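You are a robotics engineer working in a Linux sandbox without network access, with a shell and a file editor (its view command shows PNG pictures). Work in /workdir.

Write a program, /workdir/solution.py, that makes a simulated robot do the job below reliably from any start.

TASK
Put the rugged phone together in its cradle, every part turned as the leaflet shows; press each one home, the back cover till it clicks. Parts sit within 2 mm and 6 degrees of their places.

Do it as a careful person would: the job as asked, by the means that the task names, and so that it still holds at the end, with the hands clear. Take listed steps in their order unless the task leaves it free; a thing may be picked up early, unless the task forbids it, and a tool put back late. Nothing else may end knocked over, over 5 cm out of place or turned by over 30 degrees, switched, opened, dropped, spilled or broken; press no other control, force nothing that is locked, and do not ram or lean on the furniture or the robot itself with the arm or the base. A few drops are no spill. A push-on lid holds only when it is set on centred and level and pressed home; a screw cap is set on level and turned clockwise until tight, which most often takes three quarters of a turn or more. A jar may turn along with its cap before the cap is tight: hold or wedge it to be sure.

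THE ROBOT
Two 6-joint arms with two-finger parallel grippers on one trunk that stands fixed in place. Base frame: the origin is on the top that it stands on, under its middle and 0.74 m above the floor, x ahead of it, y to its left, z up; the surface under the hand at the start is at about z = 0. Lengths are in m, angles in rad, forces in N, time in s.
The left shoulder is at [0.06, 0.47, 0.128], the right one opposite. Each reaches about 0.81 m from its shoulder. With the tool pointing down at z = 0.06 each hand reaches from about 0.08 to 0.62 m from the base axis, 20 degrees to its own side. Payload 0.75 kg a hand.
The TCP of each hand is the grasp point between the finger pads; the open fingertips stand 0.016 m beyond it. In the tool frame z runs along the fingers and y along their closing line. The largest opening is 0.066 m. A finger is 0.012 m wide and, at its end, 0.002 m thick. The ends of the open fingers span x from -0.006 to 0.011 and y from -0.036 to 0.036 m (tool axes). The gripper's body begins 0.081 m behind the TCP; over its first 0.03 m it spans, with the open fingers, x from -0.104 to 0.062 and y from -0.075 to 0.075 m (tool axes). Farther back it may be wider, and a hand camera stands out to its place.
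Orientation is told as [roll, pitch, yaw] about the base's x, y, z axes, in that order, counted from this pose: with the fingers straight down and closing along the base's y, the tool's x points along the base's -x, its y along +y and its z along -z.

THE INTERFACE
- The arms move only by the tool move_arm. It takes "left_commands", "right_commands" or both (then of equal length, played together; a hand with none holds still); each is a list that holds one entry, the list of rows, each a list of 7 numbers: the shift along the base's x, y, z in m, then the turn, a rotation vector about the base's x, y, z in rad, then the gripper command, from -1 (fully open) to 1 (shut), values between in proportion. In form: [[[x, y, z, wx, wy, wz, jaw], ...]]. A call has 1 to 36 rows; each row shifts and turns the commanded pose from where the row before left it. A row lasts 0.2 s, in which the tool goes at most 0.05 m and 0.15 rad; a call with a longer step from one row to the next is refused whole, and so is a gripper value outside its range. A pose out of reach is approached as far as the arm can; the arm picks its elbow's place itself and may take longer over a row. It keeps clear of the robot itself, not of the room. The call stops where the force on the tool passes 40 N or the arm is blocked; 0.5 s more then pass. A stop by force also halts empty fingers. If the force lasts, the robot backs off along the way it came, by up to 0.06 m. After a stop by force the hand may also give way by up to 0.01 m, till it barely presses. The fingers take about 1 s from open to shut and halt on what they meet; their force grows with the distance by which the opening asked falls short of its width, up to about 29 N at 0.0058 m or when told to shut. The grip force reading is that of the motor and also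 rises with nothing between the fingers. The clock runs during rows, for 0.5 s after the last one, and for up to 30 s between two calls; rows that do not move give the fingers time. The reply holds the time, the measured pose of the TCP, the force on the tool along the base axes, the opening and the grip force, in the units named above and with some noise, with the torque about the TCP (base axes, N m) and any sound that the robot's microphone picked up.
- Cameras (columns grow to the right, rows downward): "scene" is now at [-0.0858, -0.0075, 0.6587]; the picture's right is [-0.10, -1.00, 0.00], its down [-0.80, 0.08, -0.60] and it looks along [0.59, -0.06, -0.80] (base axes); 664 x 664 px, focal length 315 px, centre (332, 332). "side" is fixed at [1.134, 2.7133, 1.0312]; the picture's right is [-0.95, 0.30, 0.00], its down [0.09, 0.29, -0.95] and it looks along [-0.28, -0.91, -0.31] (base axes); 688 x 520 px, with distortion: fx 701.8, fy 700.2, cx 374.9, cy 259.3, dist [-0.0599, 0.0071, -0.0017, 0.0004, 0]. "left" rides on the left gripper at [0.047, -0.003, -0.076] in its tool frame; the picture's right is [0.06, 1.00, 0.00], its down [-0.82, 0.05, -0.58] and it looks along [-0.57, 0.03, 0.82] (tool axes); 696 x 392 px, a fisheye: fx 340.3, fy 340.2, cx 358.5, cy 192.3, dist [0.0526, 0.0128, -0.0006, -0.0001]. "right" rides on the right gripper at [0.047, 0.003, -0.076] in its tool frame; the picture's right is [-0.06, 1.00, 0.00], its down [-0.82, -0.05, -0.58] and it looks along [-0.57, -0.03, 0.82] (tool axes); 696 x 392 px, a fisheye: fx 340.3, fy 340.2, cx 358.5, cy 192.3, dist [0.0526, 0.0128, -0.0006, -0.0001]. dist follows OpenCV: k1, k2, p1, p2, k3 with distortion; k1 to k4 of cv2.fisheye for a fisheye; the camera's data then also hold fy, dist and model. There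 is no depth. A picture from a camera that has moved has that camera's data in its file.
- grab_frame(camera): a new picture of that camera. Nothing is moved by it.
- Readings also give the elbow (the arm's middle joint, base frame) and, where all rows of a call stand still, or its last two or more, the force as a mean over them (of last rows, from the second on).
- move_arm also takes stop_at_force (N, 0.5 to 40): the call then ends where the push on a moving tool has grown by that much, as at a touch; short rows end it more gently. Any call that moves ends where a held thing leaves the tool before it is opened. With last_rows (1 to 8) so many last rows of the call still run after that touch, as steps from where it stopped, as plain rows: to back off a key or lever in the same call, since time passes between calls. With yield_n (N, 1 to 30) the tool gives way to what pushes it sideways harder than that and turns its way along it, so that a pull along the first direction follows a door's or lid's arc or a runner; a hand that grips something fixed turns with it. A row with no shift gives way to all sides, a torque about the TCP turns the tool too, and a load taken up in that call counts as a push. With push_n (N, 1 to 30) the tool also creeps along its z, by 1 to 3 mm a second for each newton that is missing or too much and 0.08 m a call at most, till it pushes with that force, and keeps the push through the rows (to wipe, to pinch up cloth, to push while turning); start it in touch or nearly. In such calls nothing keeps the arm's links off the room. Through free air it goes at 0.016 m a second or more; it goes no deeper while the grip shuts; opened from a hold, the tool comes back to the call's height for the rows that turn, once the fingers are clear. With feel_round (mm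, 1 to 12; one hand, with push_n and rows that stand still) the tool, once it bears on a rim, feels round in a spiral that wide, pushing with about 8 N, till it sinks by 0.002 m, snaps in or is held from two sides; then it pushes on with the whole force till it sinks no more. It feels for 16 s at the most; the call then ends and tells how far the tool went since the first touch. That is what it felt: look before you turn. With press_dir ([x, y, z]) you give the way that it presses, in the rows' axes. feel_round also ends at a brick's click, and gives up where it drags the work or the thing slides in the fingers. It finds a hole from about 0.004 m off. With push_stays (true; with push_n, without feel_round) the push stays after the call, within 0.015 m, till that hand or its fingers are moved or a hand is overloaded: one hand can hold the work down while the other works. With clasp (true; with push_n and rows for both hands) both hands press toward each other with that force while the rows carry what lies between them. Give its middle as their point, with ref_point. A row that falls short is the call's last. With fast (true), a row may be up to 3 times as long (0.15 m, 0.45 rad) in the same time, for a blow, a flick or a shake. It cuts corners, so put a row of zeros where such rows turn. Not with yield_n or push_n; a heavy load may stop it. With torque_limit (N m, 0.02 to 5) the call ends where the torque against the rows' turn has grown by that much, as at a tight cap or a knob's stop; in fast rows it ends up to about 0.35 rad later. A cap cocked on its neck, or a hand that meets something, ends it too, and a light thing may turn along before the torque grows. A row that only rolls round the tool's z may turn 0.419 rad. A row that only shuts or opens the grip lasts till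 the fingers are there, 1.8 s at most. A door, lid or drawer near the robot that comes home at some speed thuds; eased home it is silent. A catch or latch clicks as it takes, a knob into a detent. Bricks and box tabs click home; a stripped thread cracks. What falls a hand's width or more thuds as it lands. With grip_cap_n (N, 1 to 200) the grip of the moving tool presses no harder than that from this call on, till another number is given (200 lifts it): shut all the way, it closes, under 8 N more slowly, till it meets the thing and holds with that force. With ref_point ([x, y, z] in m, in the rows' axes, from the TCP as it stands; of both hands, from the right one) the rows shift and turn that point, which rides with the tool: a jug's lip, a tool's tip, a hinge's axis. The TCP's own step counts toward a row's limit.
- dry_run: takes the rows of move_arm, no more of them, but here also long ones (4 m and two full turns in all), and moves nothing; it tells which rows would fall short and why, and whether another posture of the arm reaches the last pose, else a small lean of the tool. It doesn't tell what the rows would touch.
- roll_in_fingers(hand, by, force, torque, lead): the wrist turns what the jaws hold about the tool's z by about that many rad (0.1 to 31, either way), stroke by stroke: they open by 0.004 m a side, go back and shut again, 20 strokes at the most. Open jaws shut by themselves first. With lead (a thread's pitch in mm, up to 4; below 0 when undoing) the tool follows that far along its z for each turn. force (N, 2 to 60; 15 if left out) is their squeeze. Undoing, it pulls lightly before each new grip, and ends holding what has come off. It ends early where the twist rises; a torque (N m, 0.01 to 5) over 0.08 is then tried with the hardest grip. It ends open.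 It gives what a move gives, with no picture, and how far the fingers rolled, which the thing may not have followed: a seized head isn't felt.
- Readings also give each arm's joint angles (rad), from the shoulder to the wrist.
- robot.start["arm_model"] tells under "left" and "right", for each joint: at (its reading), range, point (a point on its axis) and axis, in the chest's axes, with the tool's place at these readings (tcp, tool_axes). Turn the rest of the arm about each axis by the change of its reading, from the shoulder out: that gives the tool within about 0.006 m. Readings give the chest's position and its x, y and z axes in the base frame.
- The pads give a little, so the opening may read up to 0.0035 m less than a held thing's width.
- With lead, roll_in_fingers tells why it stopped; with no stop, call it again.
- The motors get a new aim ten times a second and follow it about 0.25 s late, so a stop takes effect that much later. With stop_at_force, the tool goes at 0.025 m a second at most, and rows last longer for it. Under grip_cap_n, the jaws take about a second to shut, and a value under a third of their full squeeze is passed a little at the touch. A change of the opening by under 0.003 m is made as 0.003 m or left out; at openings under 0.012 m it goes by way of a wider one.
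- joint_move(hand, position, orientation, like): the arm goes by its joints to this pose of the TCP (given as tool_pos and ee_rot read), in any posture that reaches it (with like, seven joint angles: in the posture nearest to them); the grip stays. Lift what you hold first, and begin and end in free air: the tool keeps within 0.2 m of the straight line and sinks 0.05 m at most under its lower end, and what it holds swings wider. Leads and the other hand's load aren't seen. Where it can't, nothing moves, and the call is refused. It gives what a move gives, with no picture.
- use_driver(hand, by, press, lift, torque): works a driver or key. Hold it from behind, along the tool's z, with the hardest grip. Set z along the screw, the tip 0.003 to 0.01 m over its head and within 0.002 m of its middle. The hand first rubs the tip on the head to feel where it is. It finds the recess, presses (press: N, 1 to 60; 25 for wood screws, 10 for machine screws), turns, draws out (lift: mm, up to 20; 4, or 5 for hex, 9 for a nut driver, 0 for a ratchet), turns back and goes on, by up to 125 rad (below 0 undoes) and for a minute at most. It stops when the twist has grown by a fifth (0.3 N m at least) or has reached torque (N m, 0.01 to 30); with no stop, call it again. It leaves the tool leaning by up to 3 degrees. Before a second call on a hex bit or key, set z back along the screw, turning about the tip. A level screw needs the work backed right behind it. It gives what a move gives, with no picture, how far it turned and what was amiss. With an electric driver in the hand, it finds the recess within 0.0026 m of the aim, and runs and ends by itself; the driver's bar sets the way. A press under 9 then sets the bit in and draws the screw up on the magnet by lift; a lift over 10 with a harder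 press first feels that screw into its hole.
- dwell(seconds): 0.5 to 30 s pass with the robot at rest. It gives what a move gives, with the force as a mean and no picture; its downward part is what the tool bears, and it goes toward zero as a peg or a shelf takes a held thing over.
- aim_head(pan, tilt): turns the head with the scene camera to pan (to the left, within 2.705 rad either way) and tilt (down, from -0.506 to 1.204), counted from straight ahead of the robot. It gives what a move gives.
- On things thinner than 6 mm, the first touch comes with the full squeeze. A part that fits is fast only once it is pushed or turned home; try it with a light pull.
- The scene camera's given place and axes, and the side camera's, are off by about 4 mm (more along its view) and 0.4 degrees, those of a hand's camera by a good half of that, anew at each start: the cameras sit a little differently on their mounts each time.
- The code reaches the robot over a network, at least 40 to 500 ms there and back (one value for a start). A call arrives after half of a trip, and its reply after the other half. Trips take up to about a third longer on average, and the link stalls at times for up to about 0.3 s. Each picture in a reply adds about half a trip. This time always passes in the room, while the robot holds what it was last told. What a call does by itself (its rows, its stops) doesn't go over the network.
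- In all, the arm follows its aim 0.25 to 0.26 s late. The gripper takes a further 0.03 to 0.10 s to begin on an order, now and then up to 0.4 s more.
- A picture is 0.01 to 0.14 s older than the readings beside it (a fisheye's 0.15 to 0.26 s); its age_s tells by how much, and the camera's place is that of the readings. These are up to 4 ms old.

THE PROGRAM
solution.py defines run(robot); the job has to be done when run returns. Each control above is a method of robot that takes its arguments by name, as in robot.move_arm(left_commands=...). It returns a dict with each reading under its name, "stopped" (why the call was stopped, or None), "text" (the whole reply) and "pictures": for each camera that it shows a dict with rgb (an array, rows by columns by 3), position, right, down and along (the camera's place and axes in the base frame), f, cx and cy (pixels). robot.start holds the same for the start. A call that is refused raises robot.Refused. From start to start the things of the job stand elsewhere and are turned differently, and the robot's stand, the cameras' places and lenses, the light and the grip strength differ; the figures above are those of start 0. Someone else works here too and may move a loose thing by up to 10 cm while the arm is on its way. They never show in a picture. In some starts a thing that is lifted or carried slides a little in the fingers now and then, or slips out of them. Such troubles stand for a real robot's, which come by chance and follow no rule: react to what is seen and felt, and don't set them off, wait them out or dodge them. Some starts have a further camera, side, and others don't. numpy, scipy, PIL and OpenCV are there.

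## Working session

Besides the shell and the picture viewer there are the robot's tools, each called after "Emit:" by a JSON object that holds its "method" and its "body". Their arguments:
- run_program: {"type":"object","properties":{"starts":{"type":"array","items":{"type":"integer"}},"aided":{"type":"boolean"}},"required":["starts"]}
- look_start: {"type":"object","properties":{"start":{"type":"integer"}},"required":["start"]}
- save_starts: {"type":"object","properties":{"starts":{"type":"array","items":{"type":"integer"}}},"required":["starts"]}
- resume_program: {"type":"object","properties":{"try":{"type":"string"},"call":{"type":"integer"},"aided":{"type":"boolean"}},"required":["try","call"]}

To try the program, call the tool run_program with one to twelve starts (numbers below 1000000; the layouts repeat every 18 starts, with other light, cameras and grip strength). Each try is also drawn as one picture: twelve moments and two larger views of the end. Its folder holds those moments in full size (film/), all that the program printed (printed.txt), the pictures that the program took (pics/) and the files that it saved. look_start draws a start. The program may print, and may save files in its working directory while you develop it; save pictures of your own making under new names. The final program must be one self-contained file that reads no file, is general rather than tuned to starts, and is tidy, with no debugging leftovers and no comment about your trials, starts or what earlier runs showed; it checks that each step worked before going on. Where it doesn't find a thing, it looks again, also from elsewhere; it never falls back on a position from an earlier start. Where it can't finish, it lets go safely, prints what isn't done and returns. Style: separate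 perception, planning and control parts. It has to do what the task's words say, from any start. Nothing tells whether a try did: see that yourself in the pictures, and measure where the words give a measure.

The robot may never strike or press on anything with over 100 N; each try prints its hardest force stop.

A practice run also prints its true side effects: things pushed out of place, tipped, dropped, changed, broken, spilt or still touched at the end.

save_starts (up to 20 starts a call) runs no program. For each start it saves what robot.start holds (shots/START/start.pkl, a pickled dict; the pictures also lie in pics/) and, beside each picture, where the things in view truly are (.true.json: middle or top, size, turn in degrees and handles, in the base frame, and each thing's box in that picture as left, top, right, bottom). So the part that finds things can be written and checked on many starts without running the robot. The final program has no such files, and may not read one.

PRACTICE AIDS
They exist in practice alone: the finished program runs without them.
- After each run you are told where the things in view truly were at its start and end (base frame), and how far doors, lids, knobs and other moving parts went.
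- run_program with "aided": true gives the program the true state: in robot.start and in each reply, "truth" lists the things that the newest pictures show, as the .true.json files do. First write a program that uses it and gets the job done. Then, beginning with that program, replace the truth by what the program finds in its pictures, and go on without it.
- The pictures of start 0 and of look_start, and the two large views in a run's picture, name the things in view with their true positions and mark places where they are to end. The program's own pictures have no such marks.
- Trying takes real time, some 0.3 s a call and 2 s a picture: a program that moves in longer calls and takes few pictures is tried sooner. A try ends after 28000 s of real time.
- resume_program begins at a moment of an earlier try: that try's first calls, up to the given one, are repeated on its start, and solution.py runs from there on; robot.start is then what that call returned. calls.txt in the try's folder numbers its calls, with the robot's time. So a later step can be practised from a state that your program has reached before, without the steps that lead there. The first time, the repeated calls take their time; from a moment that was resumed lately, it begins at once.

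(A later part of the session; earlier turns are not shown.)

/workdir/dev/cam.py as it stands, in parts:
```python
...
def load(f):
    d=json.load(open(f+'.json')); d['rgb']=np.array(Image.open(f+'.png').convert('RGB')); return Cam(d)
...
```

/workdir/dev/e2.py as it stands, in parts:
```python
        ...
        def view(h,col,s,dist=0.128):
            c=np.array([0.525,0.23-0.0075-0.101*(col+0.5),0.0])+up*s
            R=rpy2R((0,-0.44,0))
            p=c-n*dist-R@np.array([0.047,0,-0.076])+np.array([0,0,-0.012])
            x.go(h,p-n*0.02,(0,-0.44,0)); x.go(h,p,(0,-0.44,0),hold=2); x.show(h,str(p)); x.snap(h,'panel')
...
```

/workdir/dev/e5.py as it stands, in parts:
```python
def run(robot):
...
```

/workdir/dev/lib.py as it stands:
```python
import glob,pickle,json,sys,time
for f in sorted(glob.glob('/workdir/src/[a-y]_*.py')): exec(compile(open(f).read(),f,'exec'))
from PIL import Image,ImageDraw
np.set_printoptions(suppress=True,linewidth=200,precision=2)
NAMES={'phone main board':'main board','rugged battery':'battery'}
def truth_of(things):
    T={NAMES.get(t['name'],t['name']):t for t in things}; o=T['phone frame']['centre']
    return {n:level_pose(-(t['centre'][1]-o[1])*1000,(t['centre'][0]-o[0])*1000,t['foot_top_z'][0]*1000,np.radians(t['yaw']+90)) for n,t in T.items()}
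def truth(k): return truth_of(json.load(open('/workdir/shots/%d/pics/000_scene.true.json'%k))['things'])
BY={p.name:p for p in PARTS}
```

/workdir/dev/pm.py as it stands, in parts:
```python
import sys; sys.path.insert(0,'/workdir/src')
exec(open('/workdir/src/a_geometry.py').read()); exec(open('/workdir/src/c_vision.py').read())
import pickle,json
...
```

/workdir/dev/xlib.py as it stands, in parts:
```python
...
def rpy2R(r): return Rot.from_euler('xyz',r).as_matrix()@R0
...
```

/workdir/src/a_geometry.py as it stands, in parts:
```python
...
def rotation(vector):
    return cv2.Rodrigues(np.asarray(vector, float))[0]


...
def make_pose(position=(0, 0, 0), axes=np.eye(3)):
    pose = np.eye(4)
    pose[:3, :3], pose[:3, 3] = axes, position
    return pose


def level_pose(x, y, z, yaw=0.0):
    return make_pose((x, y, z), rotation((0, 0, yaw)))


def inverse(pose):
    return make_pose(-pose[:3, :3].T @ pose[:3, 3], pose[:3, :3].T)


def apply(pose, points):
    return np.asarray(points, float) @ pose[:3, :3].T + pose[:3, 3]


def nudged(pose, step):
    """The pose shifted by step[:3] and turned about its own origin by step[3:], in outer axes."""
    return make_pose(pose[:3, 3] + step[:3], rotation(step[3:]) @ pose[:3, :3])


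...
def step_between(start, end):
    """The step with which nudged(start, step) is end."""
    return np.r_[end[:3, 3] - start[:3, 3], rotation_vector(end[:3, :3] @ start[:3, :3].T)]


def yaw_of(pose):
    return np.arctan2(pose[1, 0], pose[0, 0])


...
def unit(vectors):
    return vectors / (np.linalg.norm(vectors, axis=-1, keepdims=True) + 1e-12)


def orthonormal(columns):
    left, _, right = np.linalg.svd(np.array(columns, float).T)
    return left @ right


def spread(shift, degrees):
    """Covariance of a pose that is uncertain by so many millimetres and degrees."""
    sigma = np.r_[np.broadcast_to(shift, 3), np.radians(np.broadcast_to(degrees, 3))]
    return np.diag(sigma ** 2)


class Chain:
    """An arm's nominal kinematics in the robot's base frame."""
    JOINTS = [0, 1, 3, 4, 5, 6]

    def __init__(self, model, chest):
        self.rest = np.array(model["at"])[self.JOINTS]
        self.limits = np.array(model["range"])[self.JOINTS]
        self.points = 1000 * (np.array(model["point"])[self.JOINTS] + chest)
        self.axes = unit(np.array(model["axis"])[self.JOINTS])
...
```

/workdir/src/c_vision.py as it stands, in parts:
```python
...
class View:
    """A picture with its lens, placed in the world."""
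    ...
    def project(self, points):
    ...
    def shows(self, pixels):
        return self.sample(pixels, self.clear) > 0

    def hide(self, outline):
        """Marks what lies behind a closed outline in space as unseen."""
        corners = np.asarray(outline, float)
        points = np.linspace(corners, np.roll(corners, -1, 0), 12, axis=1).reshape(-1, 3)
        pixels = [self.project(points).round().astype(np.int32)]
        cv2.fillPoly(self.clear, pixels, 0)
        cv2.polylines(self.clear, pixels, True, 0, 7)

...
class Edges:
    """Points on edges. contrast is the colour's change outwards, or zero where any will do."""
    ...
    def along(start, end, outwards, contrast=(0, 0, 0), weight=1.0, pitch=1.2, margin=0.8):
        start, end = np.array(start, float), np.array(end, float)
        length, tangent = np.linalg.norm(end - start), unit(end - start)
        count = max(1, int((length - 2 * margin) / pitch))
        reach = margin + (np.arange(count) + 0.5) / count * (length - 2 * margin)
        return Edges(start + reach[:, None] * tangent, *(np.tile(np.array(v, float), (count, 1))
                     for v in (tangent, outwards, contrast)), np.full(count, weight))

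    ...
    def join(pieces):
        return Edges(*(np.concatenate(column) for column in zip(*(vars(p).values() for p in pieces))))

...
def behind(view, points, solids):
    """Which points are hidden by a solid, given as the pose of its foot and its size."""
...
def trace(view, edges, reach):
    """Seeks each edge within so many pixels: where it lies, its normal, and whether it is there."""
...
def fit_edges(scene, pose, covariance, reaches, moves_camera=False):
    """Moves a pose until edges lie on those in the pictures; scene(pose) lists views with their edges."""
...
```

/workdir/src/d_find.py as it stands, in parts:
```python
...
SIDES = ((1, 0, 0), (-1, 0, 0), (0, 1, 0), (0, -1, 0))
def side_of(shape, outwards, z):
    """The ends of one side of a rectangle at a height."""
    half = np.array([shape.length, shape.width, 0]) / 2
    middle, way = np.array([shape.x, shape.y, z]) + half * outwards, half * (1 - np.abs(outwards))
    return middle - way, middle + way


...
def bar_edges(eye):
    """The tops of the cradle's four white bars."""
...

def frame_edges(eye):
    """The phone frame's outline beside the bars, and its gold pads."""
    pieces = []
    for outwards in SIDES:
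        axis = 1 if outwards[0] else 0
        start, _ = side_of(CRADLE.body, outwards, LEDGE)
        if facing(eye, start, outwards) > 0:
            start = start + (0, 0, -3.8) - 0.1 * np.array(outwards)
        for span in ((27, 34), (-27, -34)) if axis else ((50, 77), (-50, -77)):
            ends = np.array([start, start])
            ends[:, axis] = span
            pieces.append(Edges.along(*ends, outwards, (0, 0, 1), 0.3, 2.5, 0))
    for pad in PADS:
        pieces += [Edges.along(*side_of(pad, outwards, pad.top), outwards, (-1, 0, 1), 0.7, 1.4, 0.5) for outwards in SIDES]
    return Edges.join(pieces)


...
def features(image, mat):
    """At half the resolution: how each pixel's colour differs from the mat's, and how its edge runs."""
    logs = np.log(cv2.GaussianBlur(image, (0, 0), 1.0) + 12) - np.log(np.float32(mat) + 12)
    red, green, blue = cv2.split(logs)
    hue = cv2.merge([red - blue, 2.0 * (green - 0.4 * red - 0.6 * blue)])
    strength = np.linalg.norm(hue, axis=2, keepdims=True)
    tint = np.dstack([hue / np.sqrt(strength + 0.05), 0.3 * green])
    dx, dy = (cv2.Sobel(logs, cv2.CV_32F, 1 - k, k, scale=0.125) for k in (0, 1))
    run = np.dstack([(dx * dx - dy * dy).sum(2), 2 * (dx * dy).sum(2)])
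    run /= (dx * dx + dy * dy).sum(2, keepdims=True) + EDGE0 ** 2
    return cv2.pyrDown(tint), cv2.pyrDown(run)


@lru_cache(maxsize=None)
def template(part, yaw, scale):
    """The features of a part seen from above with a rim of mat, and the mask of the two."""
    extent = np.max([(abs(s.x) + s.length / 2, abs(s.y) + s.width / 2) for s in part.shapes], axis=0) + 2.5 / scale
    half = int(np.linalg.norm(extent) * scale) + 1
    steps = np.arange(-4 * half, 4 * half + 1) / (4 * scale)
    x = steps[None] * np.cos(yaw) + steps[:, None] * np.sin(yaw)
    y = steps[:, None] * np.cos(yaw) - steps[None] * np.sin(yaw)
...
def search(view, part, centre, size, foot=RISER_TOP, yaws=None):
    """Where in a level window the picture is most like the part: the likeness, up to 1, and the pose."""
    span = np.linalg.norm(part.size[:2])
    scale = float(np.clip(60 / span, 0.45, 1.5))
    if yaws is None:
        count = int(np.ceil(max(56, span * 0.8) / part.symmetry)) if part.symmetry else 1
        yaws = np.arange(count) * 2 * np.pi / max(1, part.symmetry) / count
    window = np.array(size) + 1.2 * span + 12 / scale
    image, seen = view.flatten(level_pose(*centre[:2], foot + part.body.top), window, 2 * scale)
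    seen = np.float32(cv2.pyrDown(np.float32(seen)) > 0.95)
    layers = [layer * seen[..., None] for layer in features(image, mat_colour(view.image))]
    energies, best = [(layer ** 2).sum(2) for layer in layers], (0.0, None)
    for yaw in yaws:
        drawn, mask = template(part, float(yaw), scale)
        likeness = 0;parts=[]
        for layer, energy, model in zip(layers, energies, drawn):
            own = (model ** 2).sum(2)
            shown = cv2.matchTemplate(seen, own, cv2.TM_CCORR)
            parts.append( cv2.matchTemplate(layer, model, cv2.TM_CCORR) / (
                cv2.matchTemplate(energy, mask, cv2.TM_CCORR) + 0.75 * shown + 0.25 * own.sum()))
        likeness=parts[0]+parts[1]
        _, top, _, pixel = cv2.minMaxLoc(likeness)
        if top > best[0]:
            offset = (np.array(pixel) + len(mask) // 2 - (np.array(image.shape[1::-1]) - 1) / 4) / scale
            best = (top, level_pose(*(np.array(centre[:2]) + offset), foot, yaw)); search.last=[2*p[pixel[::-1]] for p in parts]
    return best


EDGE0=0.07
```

View /tmp/a.png

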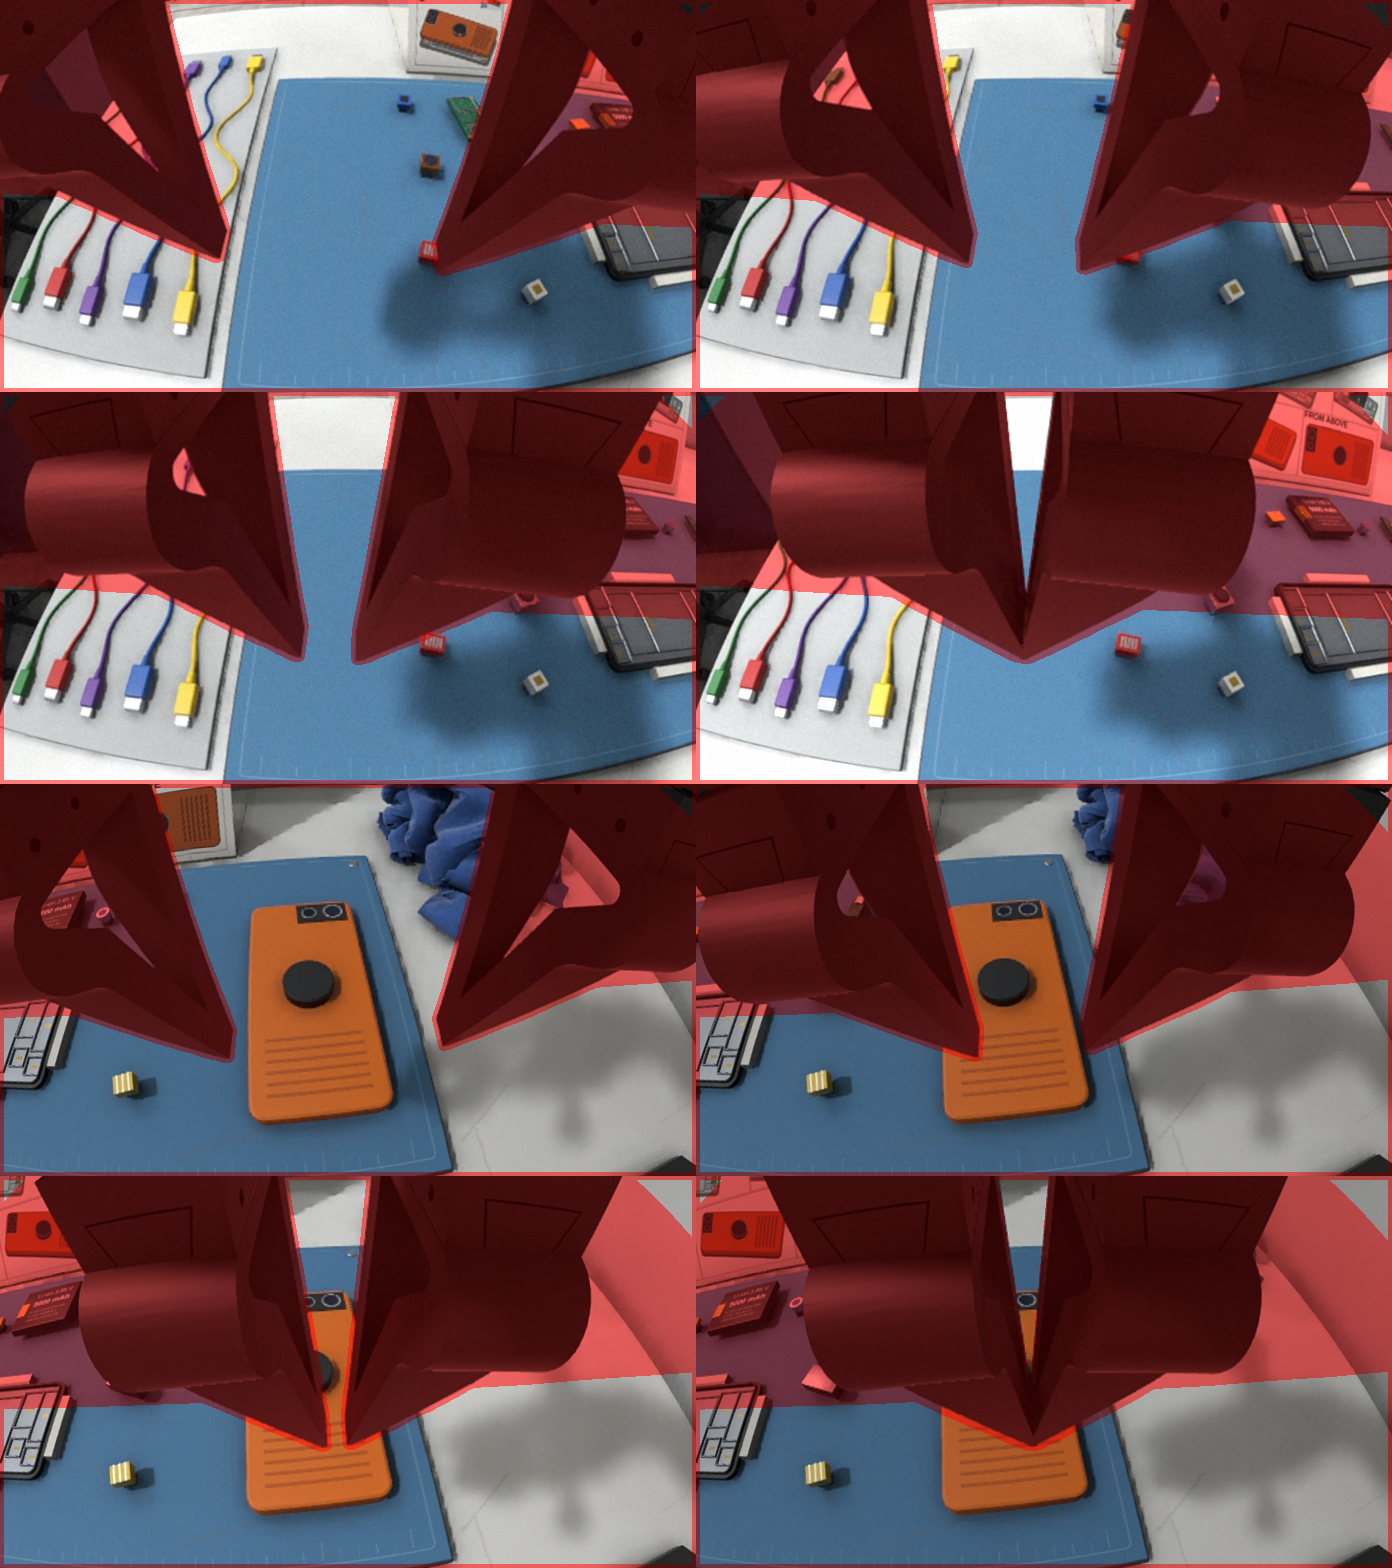

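```bash
cd /workdir && python3 - <<'E'
import re
s=open('src/d_find.py').read()
s=s.replace("+ EDGE0 ** 2","+ 0.07 ** 2").replace("\n\nEDGE0=0.07\n","").rstrip()+"\n"
old=s[s.index("        likeness = 0;parts=[]"):s.index("        _, top, _, pixel")]
new='''        likeness = 0.0
        for layer, energy, model in zip(layers, energies, drawn):
            own = (model ** 2).sum(2)
            shown = cv2.matchTemplate(seen, own, cv2.TM_CCORR)
            likeness += cv2.matchTemplate(layer, model, cv2.TM_CCORR) / (
                cv2.matchTemplate(energy, mask, cv2.TM_CCORR) + 0.75 * shown + 0.25 * own.sum())
'''
s=s.replace(old,new).replace("; search.last=[2*p[pixel[::-1]] for p in parts]","")
open('src/d_find.py','w').write(s)
s=open('src/a_geometry.py').read()
i=s.index("class Chain:")
s=s[:i]+'''class Linkage:
    """Six joints that carry a tool. forward(joints) gives the tool's pose, the axes and points on them."""

    def solve(self, pose, joints):
        """The joint angles near the given ones that bring the tool nearest to the pose."""
        weight = np.array([1, 1, 1, 300, 300, 300])
        for _ in range(40):
            tool, axes, points = self.forward(joints)
            miss = step_between(tool, pose) * weight
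            if np.abs(miss).max() < 2e-3:
                break
            slopes = twists(axes, points, tool[:3, 3]) * weight[:, None]
            change = np.linalg.solve(slopes.T @ slopes + np.eye(6), slopes.T @ miss)
            joints = joints + change / max(1.0, np.abs(change).max() / 0.4)
        return joints


class Chain(Linkage):
    """An arm's nominal kinematics in the robot's base frame, by which it is read and commanded."""
    JOINTS = [0, 1, 3, 4, 5, 6]

    def __init__(self, model, chest):
        self.rest = np.array(model["at"])[self.JOINTS]
        self.limits = np.array(model["range"])[self.JOINTS]
        self.points = 1000 * (np.array(model["point"])[self.JOINTS] + chest)
        self.axes = unit(np.array(model["axis"])[self.JOINTS])
        self.tool = make_pose(1000 * (np.array(model["tcp"]) + chest), orthonormal(model["tool_axes"]))

    def forward(self, joints):
        pose, axes, points = np.eye(4), [], []
        for axis, point, angle in zip(self.axes, self.points, joints - self.rest):
            axes.append(pose[:3, :3] @ axis)
            points.append(apply(pose, point))
            turn = rotation(axis * angle)
            pose = pose @ make_pose(point - turn @ point, turn)
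        return pose @ self.tool, np.array(axes), np.array(points)
'''
s=s.replace('''def spread(''','''def twists(axes, points, origin):
    """As columns, the steps that a frame at the origin makes per radian about axes through points."""
    return np.c_[np.cross(axes, origin - points), axes].T


def spread(''')
open('src/a_geometry.py','w').write(s)
E
cat > src/e_hand.py <<'E'
# ======================================================================================
# Perception: the robot's own hands
# ======================================================================================

TIP = make_pose((3.5, 0, 16))
FINGER_OUTLINE = np.array([(-5, 0, 0), (5, 0, 0), (5, 1.7, 0), (14, 21.5, -45), (14.5, 150, -46),
                           (-200, 150, -60), (-200, 8, -80), (-30, 7, -70)])
FINGER_EDGES = (((4.95, -0.07, 0), (-9.9, 0, 0), (0, -1, 0)),
                ((4.95, 1.68, 0), (4.8, 10.46, -24), (1, 0, 0)),
                ((-4.95, -0.07, 0), (-8.66, 2.4, -24), (-1, 0, 0)))


def camera_pose(picture):
    return make_pose(1000 * np.array(picture["position"]),
                     orthonormal([picture[axis] for axis in ("right", "down", "along")]))


def finger_edges(opening):
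    """The dark fingers' silhouette, in the frame of the point between their tips."""
    pieces = []
    for mirror in np.array([(1, 1, 1), (1, -1, 1)]):
        for start, way, outwards in FINGER_EDGES:
            start = np.add(start, (0, opening / 2, 0))
            pieces.append(Edges.along(start * mirror, (start + way) * mirror, outwards * mirror, (1, 1, 1), margin=2.0))
    return Edges.join(pieces)


def fit_mount(shots, nominal):
    """The camera's pose from the fingertips, by pictures of the fingers at several openings."""
    views = [(View(picture, nominal), finger_edges(opening)) for picture, opening in shots]
    return fit_edges(lambda pose: [(view.at(pose), edges) for view, edges in views],
                     nominal, spread(3.0, 0.3), (24, 16, 10, 6, 3, 2), moves_camera=True)


class HandModel(Linkage):
    """Where the fingertips truly are in the world at given joint readings, learnt from sightings.

    It holds an offset and a first harmonic for each joint, and a step each for the base and the tool.
    """
    SIGMA = np.r_[[0.05] * 6, [0.005] * 12, 8, 8, 2, 0.005, 0.005, 0.03, 1, 1, 1, 0.005, 0.005, 0.005]

    def __init__(self, chain, base, mount):
        self.chain, self.base, self.mount = chain, base, mount
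        self.values, self.covariance = np.zeros(30), np.diag(self.SIGMA ** 2)
        self.sightings = []

    def harmonics(self, joints):
        bend = joints - self.chain.rest
        return np.array([np.ones(6), np.sin(bend), np.cos(bend) - 1])

    def forward(self, joints):
        tool, axes, points = self.chain.forward(joints + (self.values[:18].reshape(3, 6) * self.harmonics(joints)).sum(0))
        base = nudged(self.base, self.values[18:24])
        return base @ tool @ nudged(TIP, self.values[24:]), axes @ base[:3, :3].T, apply(base, points)

    def linearised(self, joints):
        """The camera's pose, how it changes with the values, and the scatter that no model takes away."""
        tips, axes, points = self.forward(joints)
        camera = tips @ self.mount
        by_joint = twists(axes, points, camera[:3, 3])
        slopes = [by_joint * factor for factor in self.harmonics(joints)]
        for turn, origin in ((np.eye(3), self.base[:3, 3] + self.values[18:21]), (tips[:3, :3], tips[:3, 3])):
            slopes += [np.r_[turn, np.zeros((3, 3))], twists(turn.T, origin, camera[:3, 3])]
        return camera, np.hstack(slopes), by_joint @ by_joint.T * 0.0007 ** 2 + spread(0.1, 0.02)

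    def camera(self, joints):
        """The camera's pose and the covariance of that."""
        camera, slopes, scatter = self.linearised(joints)
        return camera, slopes @ self.covariance @ slopes.T + scatter

    def learn(self, joints, fit):
        """Adds a fit of the camera's pose and solves for all values anew."""
        self.sightings.append((joints, fit))
        for _ in range(3):
            information, pull = np.diag(self.SIGMA ** -2.0), -self.values / self.SIGMA ** 2
            for joints, fit in self.sightings:
                camera, slopes, scatter = self.linearised(joints)
                gain = slopes.T @ np.linalg.inv(np.eye(6) + fit.information @ scatter)
                information += gain @ fit.information @ slopes
                pull += gain @ (fit.information @ step_between(camera, fit.pose) + fit.pull)
            self.covariance = np.linalg.inv(information)
            self.values = self.values + self.covariance @ pull


E
printf '\n\n' >> src/d_find.py; printf '\n\n' >> src/a_geometry.py
cat > dev/t2.py <<'E'
from lib import *
from xlib import rpy2R
def tool(l,h): return make_pose(1000*np.array(l[h+'_tool_pos']),rpy2R(l[h+'_ee_rot']))
FP,Xs,NOM=pickle.load(open('fing.pkl','rb'))
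for k in range(18):
    s=pickle.load(open('../shots/%d/start.pkl'%k,'rb')); pic=s['pictures']['scene']; V=View(pic,camera_pose(pic))
    o=[t for t in json.load(open('../shots/%d/pics/000_scene.true.json'%k))['things'] if t['name']=='phone frame'][0]['centre']
    t=time.time(); sc,P=search(V,CRADLE,(300,0),(400,600),0.0); 
    out=[k,round(sc,2),P[:2,3]-np.array(o[:2])*1000,round(np.degrees(yaw_of(P))),round(time.time()-t,1)]
    for h in('left','right'):
        pic=s['pictures'][h]; nom=inverse(tool(s,h)@TIP)@camera_pose(pic)
        f=fit_mount([(pic,s[h+'_grip_width']*1000)],nom); x=Xs[k,h]; ref=inverse(make_pose((0,0,16)))@nudged(make_pose(*NOM[h]),np.r_[x[:3],x[3:]/100])
        out+=[step_between(ref,f.pose)[:3],round(f.agreement,2)]
    print(*out)
for run in('006_start0','006_start6'):
    L=pickle.load(open('../runs/%s/log.pkl'%run,'rb')); G={}
    for tag,rep in L:
        if tag[0]=='snap':
            h=tag[1]
            if tag[2]!='cal': G.setdefault(h,[]).append((rep['pictures'][h],last[h+'_grip_width']*1000)); G[h,0]=inverse(tool(last,h)@TIP)@camera_pose(rep['pictures'][h])
        else: last=rep
    for h in('left','right'):
        x=Xs[run,h]; ref=inverse(make_pose((0,0,16)))@nudged(make_pose(*NOM[h]),np.r_[x[:3],x[3:]/100])
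        for sel in([0,1,2,3,4],[0,2],[0,1,2]):
            f=fit_mount([G[h][i] for i in sel],G[h,0]); print(run,h,[G[h][i][1] for i in sel],step_between(ref,f.pose)*[1,1,1,57,57,57],f.agreement,np.sqrt(np.diag(f.covariance))*[1,1,1,57,57,57])
E
cd dev && python3 t2.py
```

```text
0 0.77 [0.   1.11] 89 2.0 [2.26 6.47 2.54] 0.86 [ 0.07 -0.06  0.05] 0.89
1 0.79 [-3.33  1.11] 89 1.3 [0.02 0.06 0.04] 0.91 [ 0.1  -0.23  0.17] 0.85
2 0.8 [ 3.33 -1.11] 89 1.4 [0.07 0.07 0.07] 0.99 [ 0.02 -0.09  0.03] 0.94
3 0.78 [-2.22  0.  ] 89 1.3 [0.13 0.08 0.06] 1.0 [-0.07  0.07 -0.  ] 0.9
4 0.8 [ 5.56 -1.11] 91 1.3 [0.1  0.03 0.1 ] 0.99 [ 0.06 -0.19  0.08] 0.94
5 0.71 [ 3.33 -3.33] 91 1.3 [0.02 0.05 0.02] 0.95 [ 0.02 -0.04  0.07] 0.98
6 0.79 [-1.11  4.44] 89 1.3 [-0.09  0.92  0.04] 0.86 [-0.11 -0.19 -0.03] 1.0
7 0.81 [1.11 7.78] 89 1.3 [0.16 0.13 0.08] 1.0 [ 0.07 -0.31  0.04] 0.94
8 0.79 [-6.67  7.78] 91 1.3 [-0.01  0.17 -0.04] 0.94 [-0.11  0.19 -0.06] 0.99
9 0.79 [ 3.33 -3.33] 89 1.3 [ 0.09 -0.05  0.03] 0.95 [ 0.02 -0.08  0.04] 0.92
10 0.79 [0.   5.56] 89 1.3 [-0.05  0.25 -0.03] 1.0 [-0.11  0.16 -0.05] 0.98
11 0.77 [4.44 7.78] 91 1.3 [0.14 0.56 0.04] 0.99 [0.06 0.01 0.02] 0.94
12 0.81 [5.56 1.11] 89 1.3 [0.07 0.19 0.07] 1.0 [ 0.03 -0.14  0.18] 1.0
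13 0.78 [ 1.11 -1.11] 91 1.4 [-0.07  0.3  -0.04] 1.0 [0.   0.03 0.01] 0.91
14 0.78 [-5.56  3.33] 89 1.4 [-0.11  0.01 -0.05] 0.98 [-0.01 -0.3  -0.02] 0.99
15 0.76 [2.22 1.11] 91 1.5 [-0.11 -0.2  -0.11] 0.89 [-0.03 -0.01 -0.01] 0.98
16 0.77 [4.44 3.33] 91 1.4 [0.07 0.03 0.05] 1.0 [-0.03 -0.11 -0.05] 0.9
17 0.8 [10.   -3.33] 91 1.4 [0.1  0.1  0.11] 0.94 [-0.06  0.06  0.02] 0.84
006_start0 left [66.0, 50.0, 33.0, 16.0, 6.1000000000000005] [ 0.01  0.01  0.04  0.02 -0.01 -0.01] 0.965 [0.22 0.25 0.17 0.13 0.16 0.08]
006_start0 left [66.0, 33.0] [ 0.03 -0.08  0.07 -0.02 -0.03 -0.04] 0.96875 [0.29 0.36 0.23 0.18 0.21 0.11]
006_start0 left [66.0, 50.0, 33.0] [ 0.01 -0.14  0.05 -0.04 -0.01 -0.06] 0.9416666666666667 [0.26 0.35 0.19 0.17 0.19 0.1 ]
006_start0 right [66.0, 50.0, 33.0, 17.0, 6.1000000000000005] [ 0.02 -0.06  0.04 -0.04 -0.02  0.  ] 0.9025 [0.23 0.3  0.17 0.14 0.16 0.09]
006_start0 right [66.0, 33.0] [ 0.06  0.05  0.08  0.02 -0.05  0.02] 0.975 [0.3  0.38 0.23 0.18 0.2  0.11]
006_start0 right [66.0, 50.0, 33.0] [ 0.05  0.14  0.06  0.06 -0.04  0.05] 0.9833333333333333 [0.26 0.36 0.19 0.17 0.18 0.1 ]
006_start6 left [66.0, 50.0, 33.0, 16.0, 6.0] [-0.01  0.12  0.05  0.07  0.01  0.02] 0.9875 [0.2  0.24 0.16 0.13 0.15 0.08]
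006_start6 left [66.0, 33.0] [-0.03  0.09 -0.03  0.07  0.03  0.01] 0.99375 [0.26 0.34 0.2  0.18 0.2  0.1 ]
006_start6 left [66.0, 50.0, 33.0] [-0.03 -0.01 -0.01  0.02  0.03 -0.02] 0.9958333333333333 [0.23 0.32 0.17 0.16 0.18 0.1 ]
006_start6 right [66.0, 50.0, 33.0, 17.0, 6.0] [-0.06 -0.03  0.02 -0.01  0.04 -0.01] 0.94 [0.23 0.27 0.17 0.13 0.16 0.08]
006_start6 right [66.0, 33.0] [-0.07  0.05  0.03  0.03  0.04  0.  ] 1.0 [0.29 0.37 0.22 0.18 0.2  0.11]
006_start6 right [66.0, 50.0, 33.0] [-0.05  0.1   0.04  0.05  0.03  0.01] 0.9541666666666667 [0.26 0.35 0.19 0.17 0.19 0.11]
```

```bash
cd /workdir && cat > src/f_locate.py <<'E'
def hand_view(picture, pose, mount, opening):
    """A hand camera's view with the fingers masked out."""
    view = View(picture, pose)
    for side in (1, -1):
        view.hide(apply(pose @ inverse(mount), (FINGER_OUTLINE + (0, opening / 2, 0)) * (1, side, 1)))
    return view


def fit_camera(view, covariance, reaches, solids=()):
    """Places a view by the cradle and the phone's frame, as far as the solids leave them in sight."""
    def scene(pose):
        edges = Edges.join([bar_edges(pose[:3, 3]), frame_edges(pose[:3, 3])])
        placed = view.at(pose)
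        return [(placed, edges[~behind(placed, edges.points, solids)])]

    return fit_edges(scene, view.pose, covariance, reaches, moves_camera=True)


def first_camera_fit(view, covariance):
    """Places a view that may be far off: finds the cradle in it, then fits its edges."""
    likeness, cradle = search(view, CRADLE, (0, 0), (110, 110), 0.0, np.radians(np.arange(-12, 13, 2)))
    return fit_camera(view.at(inverse(cradle) @ view.pose), covariance, (12, 8, 6, 4, 3, 2))


def pad_agreement(view):
    """How much of the gold pads' outline lies where it is expected."""
    edges = pad_edges()
    edges = edges[view.shows(view.project(edges.points))]
    targets, _, found = trace(view, edges, 3)
    return np.sum(found & (np.linalg.norm(targets - view.project(edges.points), axis=1) < 1.0)) / (len(found) + 1)


E
python3 - <<'E'
s=open('/workdir/src/d_find.py').read()
s=s.replace('''    for pad in PADS:
        pieces += [Edges.along(*side_of(pad, outwards, pad.top), outwards, (-1, 0, 1), 0.7, 1.4, 0.5) for outwards in SIDES]
    return Edges.join(pieces)
''','''    return Edges.join(pieces + [pad_edges()])
''').replace('''def frame_edges(eye):''','''@lru_cache(maxsize=None)
def pad_edges():
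    return Edges.join([Edges.along(*side_of(pad, outwards, pad.top), outwards, (-1, 0, 1), 0.7, 1.4, 0.5)
                       for pad in PADS for outwards in SIDES])


def frame_edges(eye):''')
open('/workdir/src/d_find.py','w').write(s)
E
cat > dev/t3.py <<'E'
from lib import *
from xlib import rpy2R
def tool(l,h): return make_pose(1000*np.array(l[h+'_tool_pos']),rpy2R(l[h+'_ee_rot']))
D=np.array([1,1,1,57,57,57])
for run in('006_start0','006_start6'):
    k=int(run.split('start')[1]); st=pickle.load(open('../shots/%d/start.pkl'%k,'rb')); pic=st['pictures']['scene']
    sc,P=search(View(pic,camera_pose(pic)),CRADLE,(300,0),(400,600),0.0); P=level_pose(*P[:3,3],yaw_of(P)-np.pi)
    L=pickle.load(open('../runs/%s/log.pkl'%run,'rb'))
    for h in('left','right'):
        ch=Chain(st['arm_model'][h],np.array(st['chest position'])); F=[];V=[]
        for tag,rep in L:
            if tag[0]=='snap':
                if tag[1]!=h: continue
                if tag[2]!='cal': F.append((rep['pictures'][h],last[h+'_grip_width']*1000)); nom=inverse(tool(last,h)@TIP)@camera_pose(rep['pictures'][h])
                else: V.append((rep['pictures'][h],last[h+'_grip_width']*1000,ch.solve(tool(last,h),np.array(last[h+'_joint angles'])[ch.JOINTS])))
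            else: last=rep
        mount=fit_mount(F,nom).pose
        M=HandModel(ch,inverse(P),mount)
        order=[13,11,14,0,9,10,8,12,7,6,5,1,4,3,2]
        for n,i in enumerate(order):
            t=time.time(); pic,w,q=V[i]; T,cov=M.camera(q); v=hand_view(pic,T,mount,w)
            f=first_camera_fit(v,cov) if n==0 else fit_camera(v,cov*2,(10,6,4,2.5,2) if n<7 else (4,2.5,2))
            M.learn(q,f); flip=level_pose(0,0,0,np.pi)
            print(run,h,i,M.forward(q)[0][:3,3].round(),'seen %.0f ag %.2f'%(f.seen,f.agreement),step_between(T,f.pose)*D,np.sqrt(np.diag(cov))*D,'pads %.2f %.2f'%(pad_agreement(v.at(f.pose)),pad_agreement(v.at(flip@f.pose))),'%.1fs'%(time.time()-t))
        print(M.values/M.SIGMA)
E
cd dev && python3 t3.py
```

```text
006_start0 left 13 [  2.  -4. 128.] seen 180 ag 0.99 [-2.18 -2.15 -1.8   1.69  0.95 -3.41] [18.08 25.18 28.78  3.53  4.52  4.39] pads 0.99 0.13 0.3s
006_start0 left 11 [ 2. -6. 42.] seen 149 ag 0.97 [ 0.35  0.87  0.06 -0.23  0.02  0.11] [1.59 1.51 0.81 0.34 0.25 0.18] pads 0.99 0.10 0.0s
006_start0 left 14 [-48. -81. 185.] seen 170 ag 0.89 [-1.16  1.23 -0.16 -0.13  0.04 -0.04] [2.07 1.3  1.55 0.15 0.17 0.11] pads 0.99 0.17 0.0s
006_start0 left 0 [-147.  -37.  139.] seen 125 ag 0.92 [ 0.1   0.19  0.43  0.04 -0.07  0.  ] [0.78 1.72 1.11 0.16 0.19 0.1 ] pads 0.99 0.19 0.0s
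006_start0 left 9 [-71. -29.  46.] seen 129 ag 0.97 [-0.05 -0.25  0.05 -0.    0.01 -0.03] [0.5  0.55 0.51 0.13 0.13 0.11] pads 0.98 0.12 0.0s
006_start0 left 10 [-71.  19.  42.] seen 119 ag 1.00 [ 0.06  0.09  0.05  0.03  0.03 -0.  ] [0.4  0.47 0.47 0.12 0.1  0.09] pads 0.99 0.13 0.0s
006_start0 left 8 [  1. -52.  40.] seen 99 ag 1.00 [ 0.23  0.11  0.03  0.   -0.02  0.  ] [0.37 0.5  0.5  0.1  0.1  0.09] pads 0.97 0.00 0.0s
006_start0 left 12 [ 3.  5. 62.] seen 159 ag 0.76 [-0.27  0.37 -0.37 -0.06  0.15  0.13] [1.49 1.56 0.64 0.3  0.34 0.39] pads 0.13 0.00 0.0s
006_start0 left 7 [-81. -71.  41.] seen 136 ag 0.99 [-0.01  0.05 -0.24  0.01  0.03  0.05] [0.49 0.53 0.45 0.12 0.13 0.12] pads 0.99 0.19 0.0s
006_start0 left 6 [-162.  -49.   45.] seen 169 ag 0.90 [ 0.07  0.06 -0.06 -0.04 -0.03 -0.03] [0.52 0.64 0.51 0.16 0.15 0.22] pads 0.85 0.10 0.0s
006_start0 left 5 [-157.   22.   48.] seen 187 ag 0.96 [ 0.1   0.26  0.14  0.06 -0.01  0.01] [0.53 0.66 0.45 0.16 0.14 0.18] pads 0.91 0.10 0.0s
006_start0 left 1 [-225.   -1.   64.] seen 164 ag 0.86 [ 0.18  0.12 -0.06  0.02  0.04 -0.04] [0.41 0.54 0.51 0.16 0.12 0.11] pads 0.90 0.11 0.0s
006_start0 left 4 [-81. 113.  51.] seen 168 ag 0.91 [-0.17  0.02 -0.23 -0.04  0.02 -0.04] [0.65 0.61 0.56 0.16 0.17 0.12] pads 0.93 0.14 0.0s
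006_start0 left 3 [-149.  122.   55.] seen 138 ag 0.90 [ 0.01  0.07 -0.1   0.06 -0.01  0.  ] [0.49 0.43 0.54 0.11 0.1  0.1 ] pads 0.86 0.14 0.0s
006_start0 left 2 [-226.  132.   61.] seen 96 ag 0.86 [ 0.47 -0.31  0.05 -0.    0.   -0.11] [0.54 0.44 0.59 0.11 0.1  0.1 ] pads 0.85 0.17 0.0s
[ 0.3  -0.04  0.04 -0.61  0.06 -0.57 -0.07 -0.04 -0.17 -0.04  0.16 -0.06 -0.27 -0.05  0.15  0.    0.07 -0.13 -0.69  0.29 -0.24 -0.24  0.19 -0.54 -0.13  0.01  0.07 -0.02 -0.37  0.06]
006_start0 right 13 [ -1.  -4. 118.] seen 182 ag 0.99 [-7.83 -1.08 -4.28  1.4  -1.19 -5.23] [16.93 27.03 30.17  3.35  4.63  4.41] pads 0.99 0.12 0.2s
006_start0 right 11 [-0. -1. 40.] seen 151 ag 0.99 [ 0.25  0.63  0.28 -0.01 -0.05 -0.16] [1.88 1.5  0.85 0.32 0.25 0.18] pads 0.99 0.10 0.0s
006_start0 right 14 [ 48. -79. 184.] seen 181 ag 0.92 [-1.08 -0.32 -0.4  -0.03 -0.05  0.01] [2.01 1.24 1.44 0.15 0.17 0.1 ] pads 0.99 0.17 0.0s
006_start0 right 0 [149. -41. 141.] seen 141 ag 0.99 [ 0.35  0.01 -0.16  0.04  0.08 -0.07] [0.87 1.74 1.11 0.16 0.2  0.11] pads 0.99 0.18 0.0s
006_start0 right 9 [ 69. -33.  44.] seen 130 ag 0.97 [-0.    0.22 -0.38 -0.   -0.06 -0.03] [0.51 0.57 0.54 0.13 0.14 0.11] pads 0.98 0.24 0.0s
006_start0 right 10 [71. 18. 41.] seen 98 ag 1.00 [ 0.    0.16 -0.05  0.02 -0.    0.03] [0.39 0.5  0.5  0.11 0.1  0.09] pads 0.99 0.10 0.0s
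006_start0 right 8 [  2. -50.  39.] seen 104 ag 0.98 [ 0.12  0.25 -0.15  0.03  0.02 -0.02] [0.36 0.52 0.53 0.1  0.1  0.09] pads 0.98 0.00 0.0s
006_start0 right 12 [-5.  2. 64.] seen 164 ag 1.00 [ 0.08 -0.23 -0.33  0.07 -0.04  0.11] [1.49 1.55 0.66 0.28 0.34 0.38] pads 0.98 0.10 0.0s
006_start0 right 7 [ 83. -72.  38.] seen 121 ag 1.00 [-0.04  0.16  0.07 -0.01 -0.    0.01] [0.47 0.5  0.47 0.11 0.13 0.13] pads 0.99 0.08 0.0s
006_start0 right 6 [163. -52.  45.] seen 169 ag 0.92 [-0.02 -0.22 -0.16  0.    0.05  0.01] [0.53 0.56 0.52 0.13 0.15 0.23] pads 0.88 0.13 0.0s
006_start0 right 5 [155.  22.  49.] seen 189 ag 0.87 [-0.05  0.03 -0.2   0.05  0.05 -0.03] [0.51 0.57 0.46 0.14 0.13 0.18] pads 0.73 0.11 0.0s
006_start0 right 1 [224.  -2.  64.] seen 171 ag 0.83 [-0.3  -0.14 -0.25  0.   -0.02  0.02] [0.4  0.54 0.52 0.14 0.11 0.11] pads 0.81 0.07 0.0s
006_start0 right 4 [ 83. 112.  49.] seen 101 ag 0.93 [-0.17 -0.04  0.08  0.03  0.02 -0.03] [0.6  0.54 0.55 0.13 0.14 0.11] pads 0.82 0.24 0.0s
006_start0 right 3 [155. 122.  51.] seen 127 ag 0.92 [-0.21 -0.07 -0.05  0.05 -0.   -0.01] [0.54 0.47 0.56 0.13 0.11 0.11] pads 0.87 0.13 0.0s
006_start0 right 2 [223. 134.  59.] seen 111 ag 0.91 [-0.27 -0.03  0.17 -0.01  0.06  0.05] [0.56 0.46 0.6  0.12 0.1  0.1 ] pads 0.92 0.16 0.0s
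[-0.01  0.17 -0.   -0.43  0.    1.48 -0.34 -0.31 -0.23  0.13 -0.03 -0.24 -0.16  0.13 -0.28  0.   -0.01  0.2  -0.97 -0.38 -0.15  1.16 -0.43 -0.46 -0.07 -0.04  0.16  0.18 -0.19  0.15]
006_start6 left 13 [ 17. -15. 134.] seen 193 ag 0.90 [ -0.74 -10.16   2.16  -1.33  -4.46  -0.25] [15.93 27.34 30.07  3.26  4.69  4.42] pads 0.99 0.16 0.2s
006_start6 left 11 [ 15. -13.  42.] seen 142 ag 0.96 [ 0.34 -1.   -0.01  0.31 -0.09 -0.16] [2.37 1.63 0.95 0.35 0.28 0.22] pads 0.98 0.10 0.0s
006_start6 left 14 [-37. -97. 187.] seen 166 ag 0.86 [-0.63  1.   -0.55 -0.06  0.06 -0.01] [2.16 1.34 1.46 0.14 0.18 0.11] pads 0.96 0.11 0.0s
006_start6 left 0 [-137.  -56.  141.] seen 121 ag 0.90 [-0.15  1.12  0.26  0.01  0.03 -0.05] [0.95 1.74 1.22 0.15 0.22 0.1 ] pads 0.95 0.15 0.0s
006_start6 left 9 [-57. -44.  46.] seen 156 ag 0.97 [-0.11  0.23  0.53 -0.03  0.03  0.  ] [0.51 0.56 0.55 0.13 0.15 0.12] pads 0.99 0.15 0.0s
006_start6 left 10 [-59.   5.  47.] seen 150 ag 1.00 [-0.25 -0.09  0.09  0.04 -0.04 -0.03] [0.37 0.5  0.5  0.11 0.11 0.1 ] pads 0.99 0.12 0.0s
006_start6 left 8 [ 13. -66.  43.] seen 107 ag 0.99 [ 0.    0.11 -0.14 -0.03  0.03 -0.01] [0.35 0.54 0.54 0.1  0.1  0.09] pads 0.98 0.08 0.0s
006_start6 left 12 [ 12. -12.  55.] seen 155 ag 0.93 [-0.06 -0.1   0.07 -0.13  0.03  0.01] [1.47 1.53 0.62 0.29 0.33 0.38] pads 0.89 0.07 0.0s
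006_start6 left 7 [-70. -85.  41.] seen 167 ag 0.90 [-0.25 -0.1  -0.01  0.04 -0.06  0.06] [0.45 0.49 0.47 0.11 0.12 0.13] pads 0.91 0.12 0.0s
006_start6 left 6 [-149.  -65.   49.] seen 184 ag 0.77 [-0.09 -0.01 -0.13 -0.02 -0.04  0.01] [0.5  0.55 0.53 0.13 0.14 0.21] pads 0.67 0.09 0.0s
006_start6 left 5 [-141.   13.   47.] seen 218 ag 0.86 [-0.13 -0.09  0.42  0.01 -0.1  -0.07] [0.46 0.6  0.47 0.13 0.14 0.2 ] pads 0.82 0.05 0.0s
006_start6 left 1 [-213.  -11.   69.] seen 219 ag 0.73 [ 0.31 -0.04 -0.    0.03 -0.06  0.01] [0.38 0.52 0.51 0.14 0.11 0.11] pads 0.65 0.10 0.0s
006_start6 left 4 [-72. 105.  54.] seen 151 ag 0.82 [-0.08  0.06 -0.06  0.01 -0.1  -0.05] [0.58 0.56 0.56 0.14 0.14 0.12] pads 0.78 0.05 0.0s
006_start6 left 3 [-142.  116.   55.] seen 174 ag 0.74 [ 0.23 -0.23  0.    0.05 -0.01 -0.03] [0.47 0.46 0.54 0.11 0.1  0.1 ] pads 0.65 0.08 0.0s
006_start6 left 2 [-212.  126.   59.] seen 169 ag 0.60 [ 0.49 -0.18  0.24  0.05 -0.03 -0.04] [0.48 0.46 0.56 0.11 0.09 0.1 ] pads 0.30 0.04 0.0s
[ 0.35  0.06 -0.17  0.94 -1.22  0.1  -0.59 -0.5  -0.44  0.01  0.12 -0.09 -0.15 -0.13 -0.26 -0.   -0.22 -0.13 -1.41 -0.16  0.06 -0.42 -0.04  0.32 -0.12  0.07  0.01 -0.2   0.09 -0.01]
006_start6 right 13 [ -2.  -0. 133.] seen 181 ag 1.00 [-4.25 -1.44 -4.23  3.19 -2.1   3.48] [16.23 24.92 27.54  3.3   4.68  4.39] pads 0.99 0.12 0.2s
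006_start6 right 11 [-2. -2. 41.] seen 152 ag 0.99 [ 0.24 -0.14  0.01  0.04 -0.03  0.  ] [1.54 1.54 0.89 0.34 0.26 0.18] pads 0.99 0.16 0.0s
006_start6 right 14 [ 52. -74. 182.] seen 175 ag 0.93 [-2.63 -1.9  -0.26 -0.04 -0.05 -0.01] [2.05 1.62 1.55 0.15 0.17 0.11] pads 0.99 0.19 0.0s
006_start6 right 0 [152. -35. 141.] seen 128 ag 1.00 [-0.34 -0.81 -0.43  0.01  0.03 -0.03] [0.78 1.61 1.17 0.15 0.2  0.1 ] pads 0.99 0.18 0.0s
006_start6 right 9 [ 74. -25.  45.] seen 119 ag 0.97 [-0.11 -0.05 -0.21 -0.04 -0.02 -0.08] [0.5  0.54 0.48 0.12 0.13 0.11] pads 0.98 0.23 0.0s
006_start6 right 10 [72. 21. 42.] seen 90 ag 1.00 [-0.09 -0.17  0.01 -0.03 -0.   -0.03] [0.38 0.47 0.44 0.11 0.11 0.09] pads 0.99 0.06 0.0s
006_start6 right 8 [ -0. -49.  39.] seen 105 ag 0.98 [-0.09  0.08  0.01 -0.03  0.02 -0.  ] [0.37 0.5  0.49 0.1  0.11 0.09] pads 0.98 0.00 0.0s
006_start6 right 12 [-1.  7. 55.] seen 158 ag 1.00 [-0.21 -0.47 -0.01 -0.02 -0.13 -0.02] [1.47 1.53 0.63 0.3  0.33 0.38] pads 0.98 0.10 0.0s
006_start6 right 7 [ 82. -65.  41.] seen 141 ag 0.99 [-0.02 -0.19 -0.16 -0.04  0.03  0.04] [0.48 0.46 0.42 0.11 0.13 0.12] pads 0.99 0.10 0.0s
006_start6 right 6 [165. -45.  45.] seen 160 ag 0.97 [ 0.18 -0.17 -0.18  0.02  0.01 -0.03] [0.5  0.53 0.52 0.13 0.15 0.22] pads 0.98 0.16 0.0s
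006_start6 right 5 [156.  23.  47.] seen 187 ag 0.95 [-0.19  0.09  0.12  0.05 -0.02  0.05] [0.48 0.56 0.43 0.14 0.14 0.18] pads 0.87 0.12 0.0s
006_start6 right 1 [227.   3.  65.] seen 152 ag 0.89 [-0.03 -0.08 -0.14 -0.02 -0.03  0.05] [0.39 0.53 0.51 0.14 0.12 0.11] pads 0.97 0.13 0.0s
006_start6 right 4 [ 85. 114.  54.] seen 125 ag 0.97 [-0.1  -0.02 -0.12  0.07 -0.04 -0.05] [0.57 0.52 0.51 0.13 0.14 0.11] pads 0.90 0.13 0.0s
006_start6 right 3 [153. 127.  50.] seen 108 ag 0.99 [-0.14 -0.17 -0.07  0.04 -0.02  0.  ] [0.53 0.44 0.53 0.12 0.11 0.1 ] pads 0.98 0.14 0.0s
006_start6 right 2 [226. 133.  58.] seen 53 ag 0.96 [-0.22 -0.    0.17  0.03  0.04  0.01] [0.53 0.47 0.58 0.12 0.1  0.11] pads 0.91 0.16 0.0s
[ 0.19  0.    0.09 -1.28  0.12 -1.13 -0.08 -0.27 -0.13 -0.02  0.23 -0.09 -0.17  0.11 -0.17  0.    0.12  0.05 -1.51 -0.46 -0.15 -0.17 -0.43 -0.33 -0.21 -0.1   0.09  0.16 -0.79 -0.11]
```

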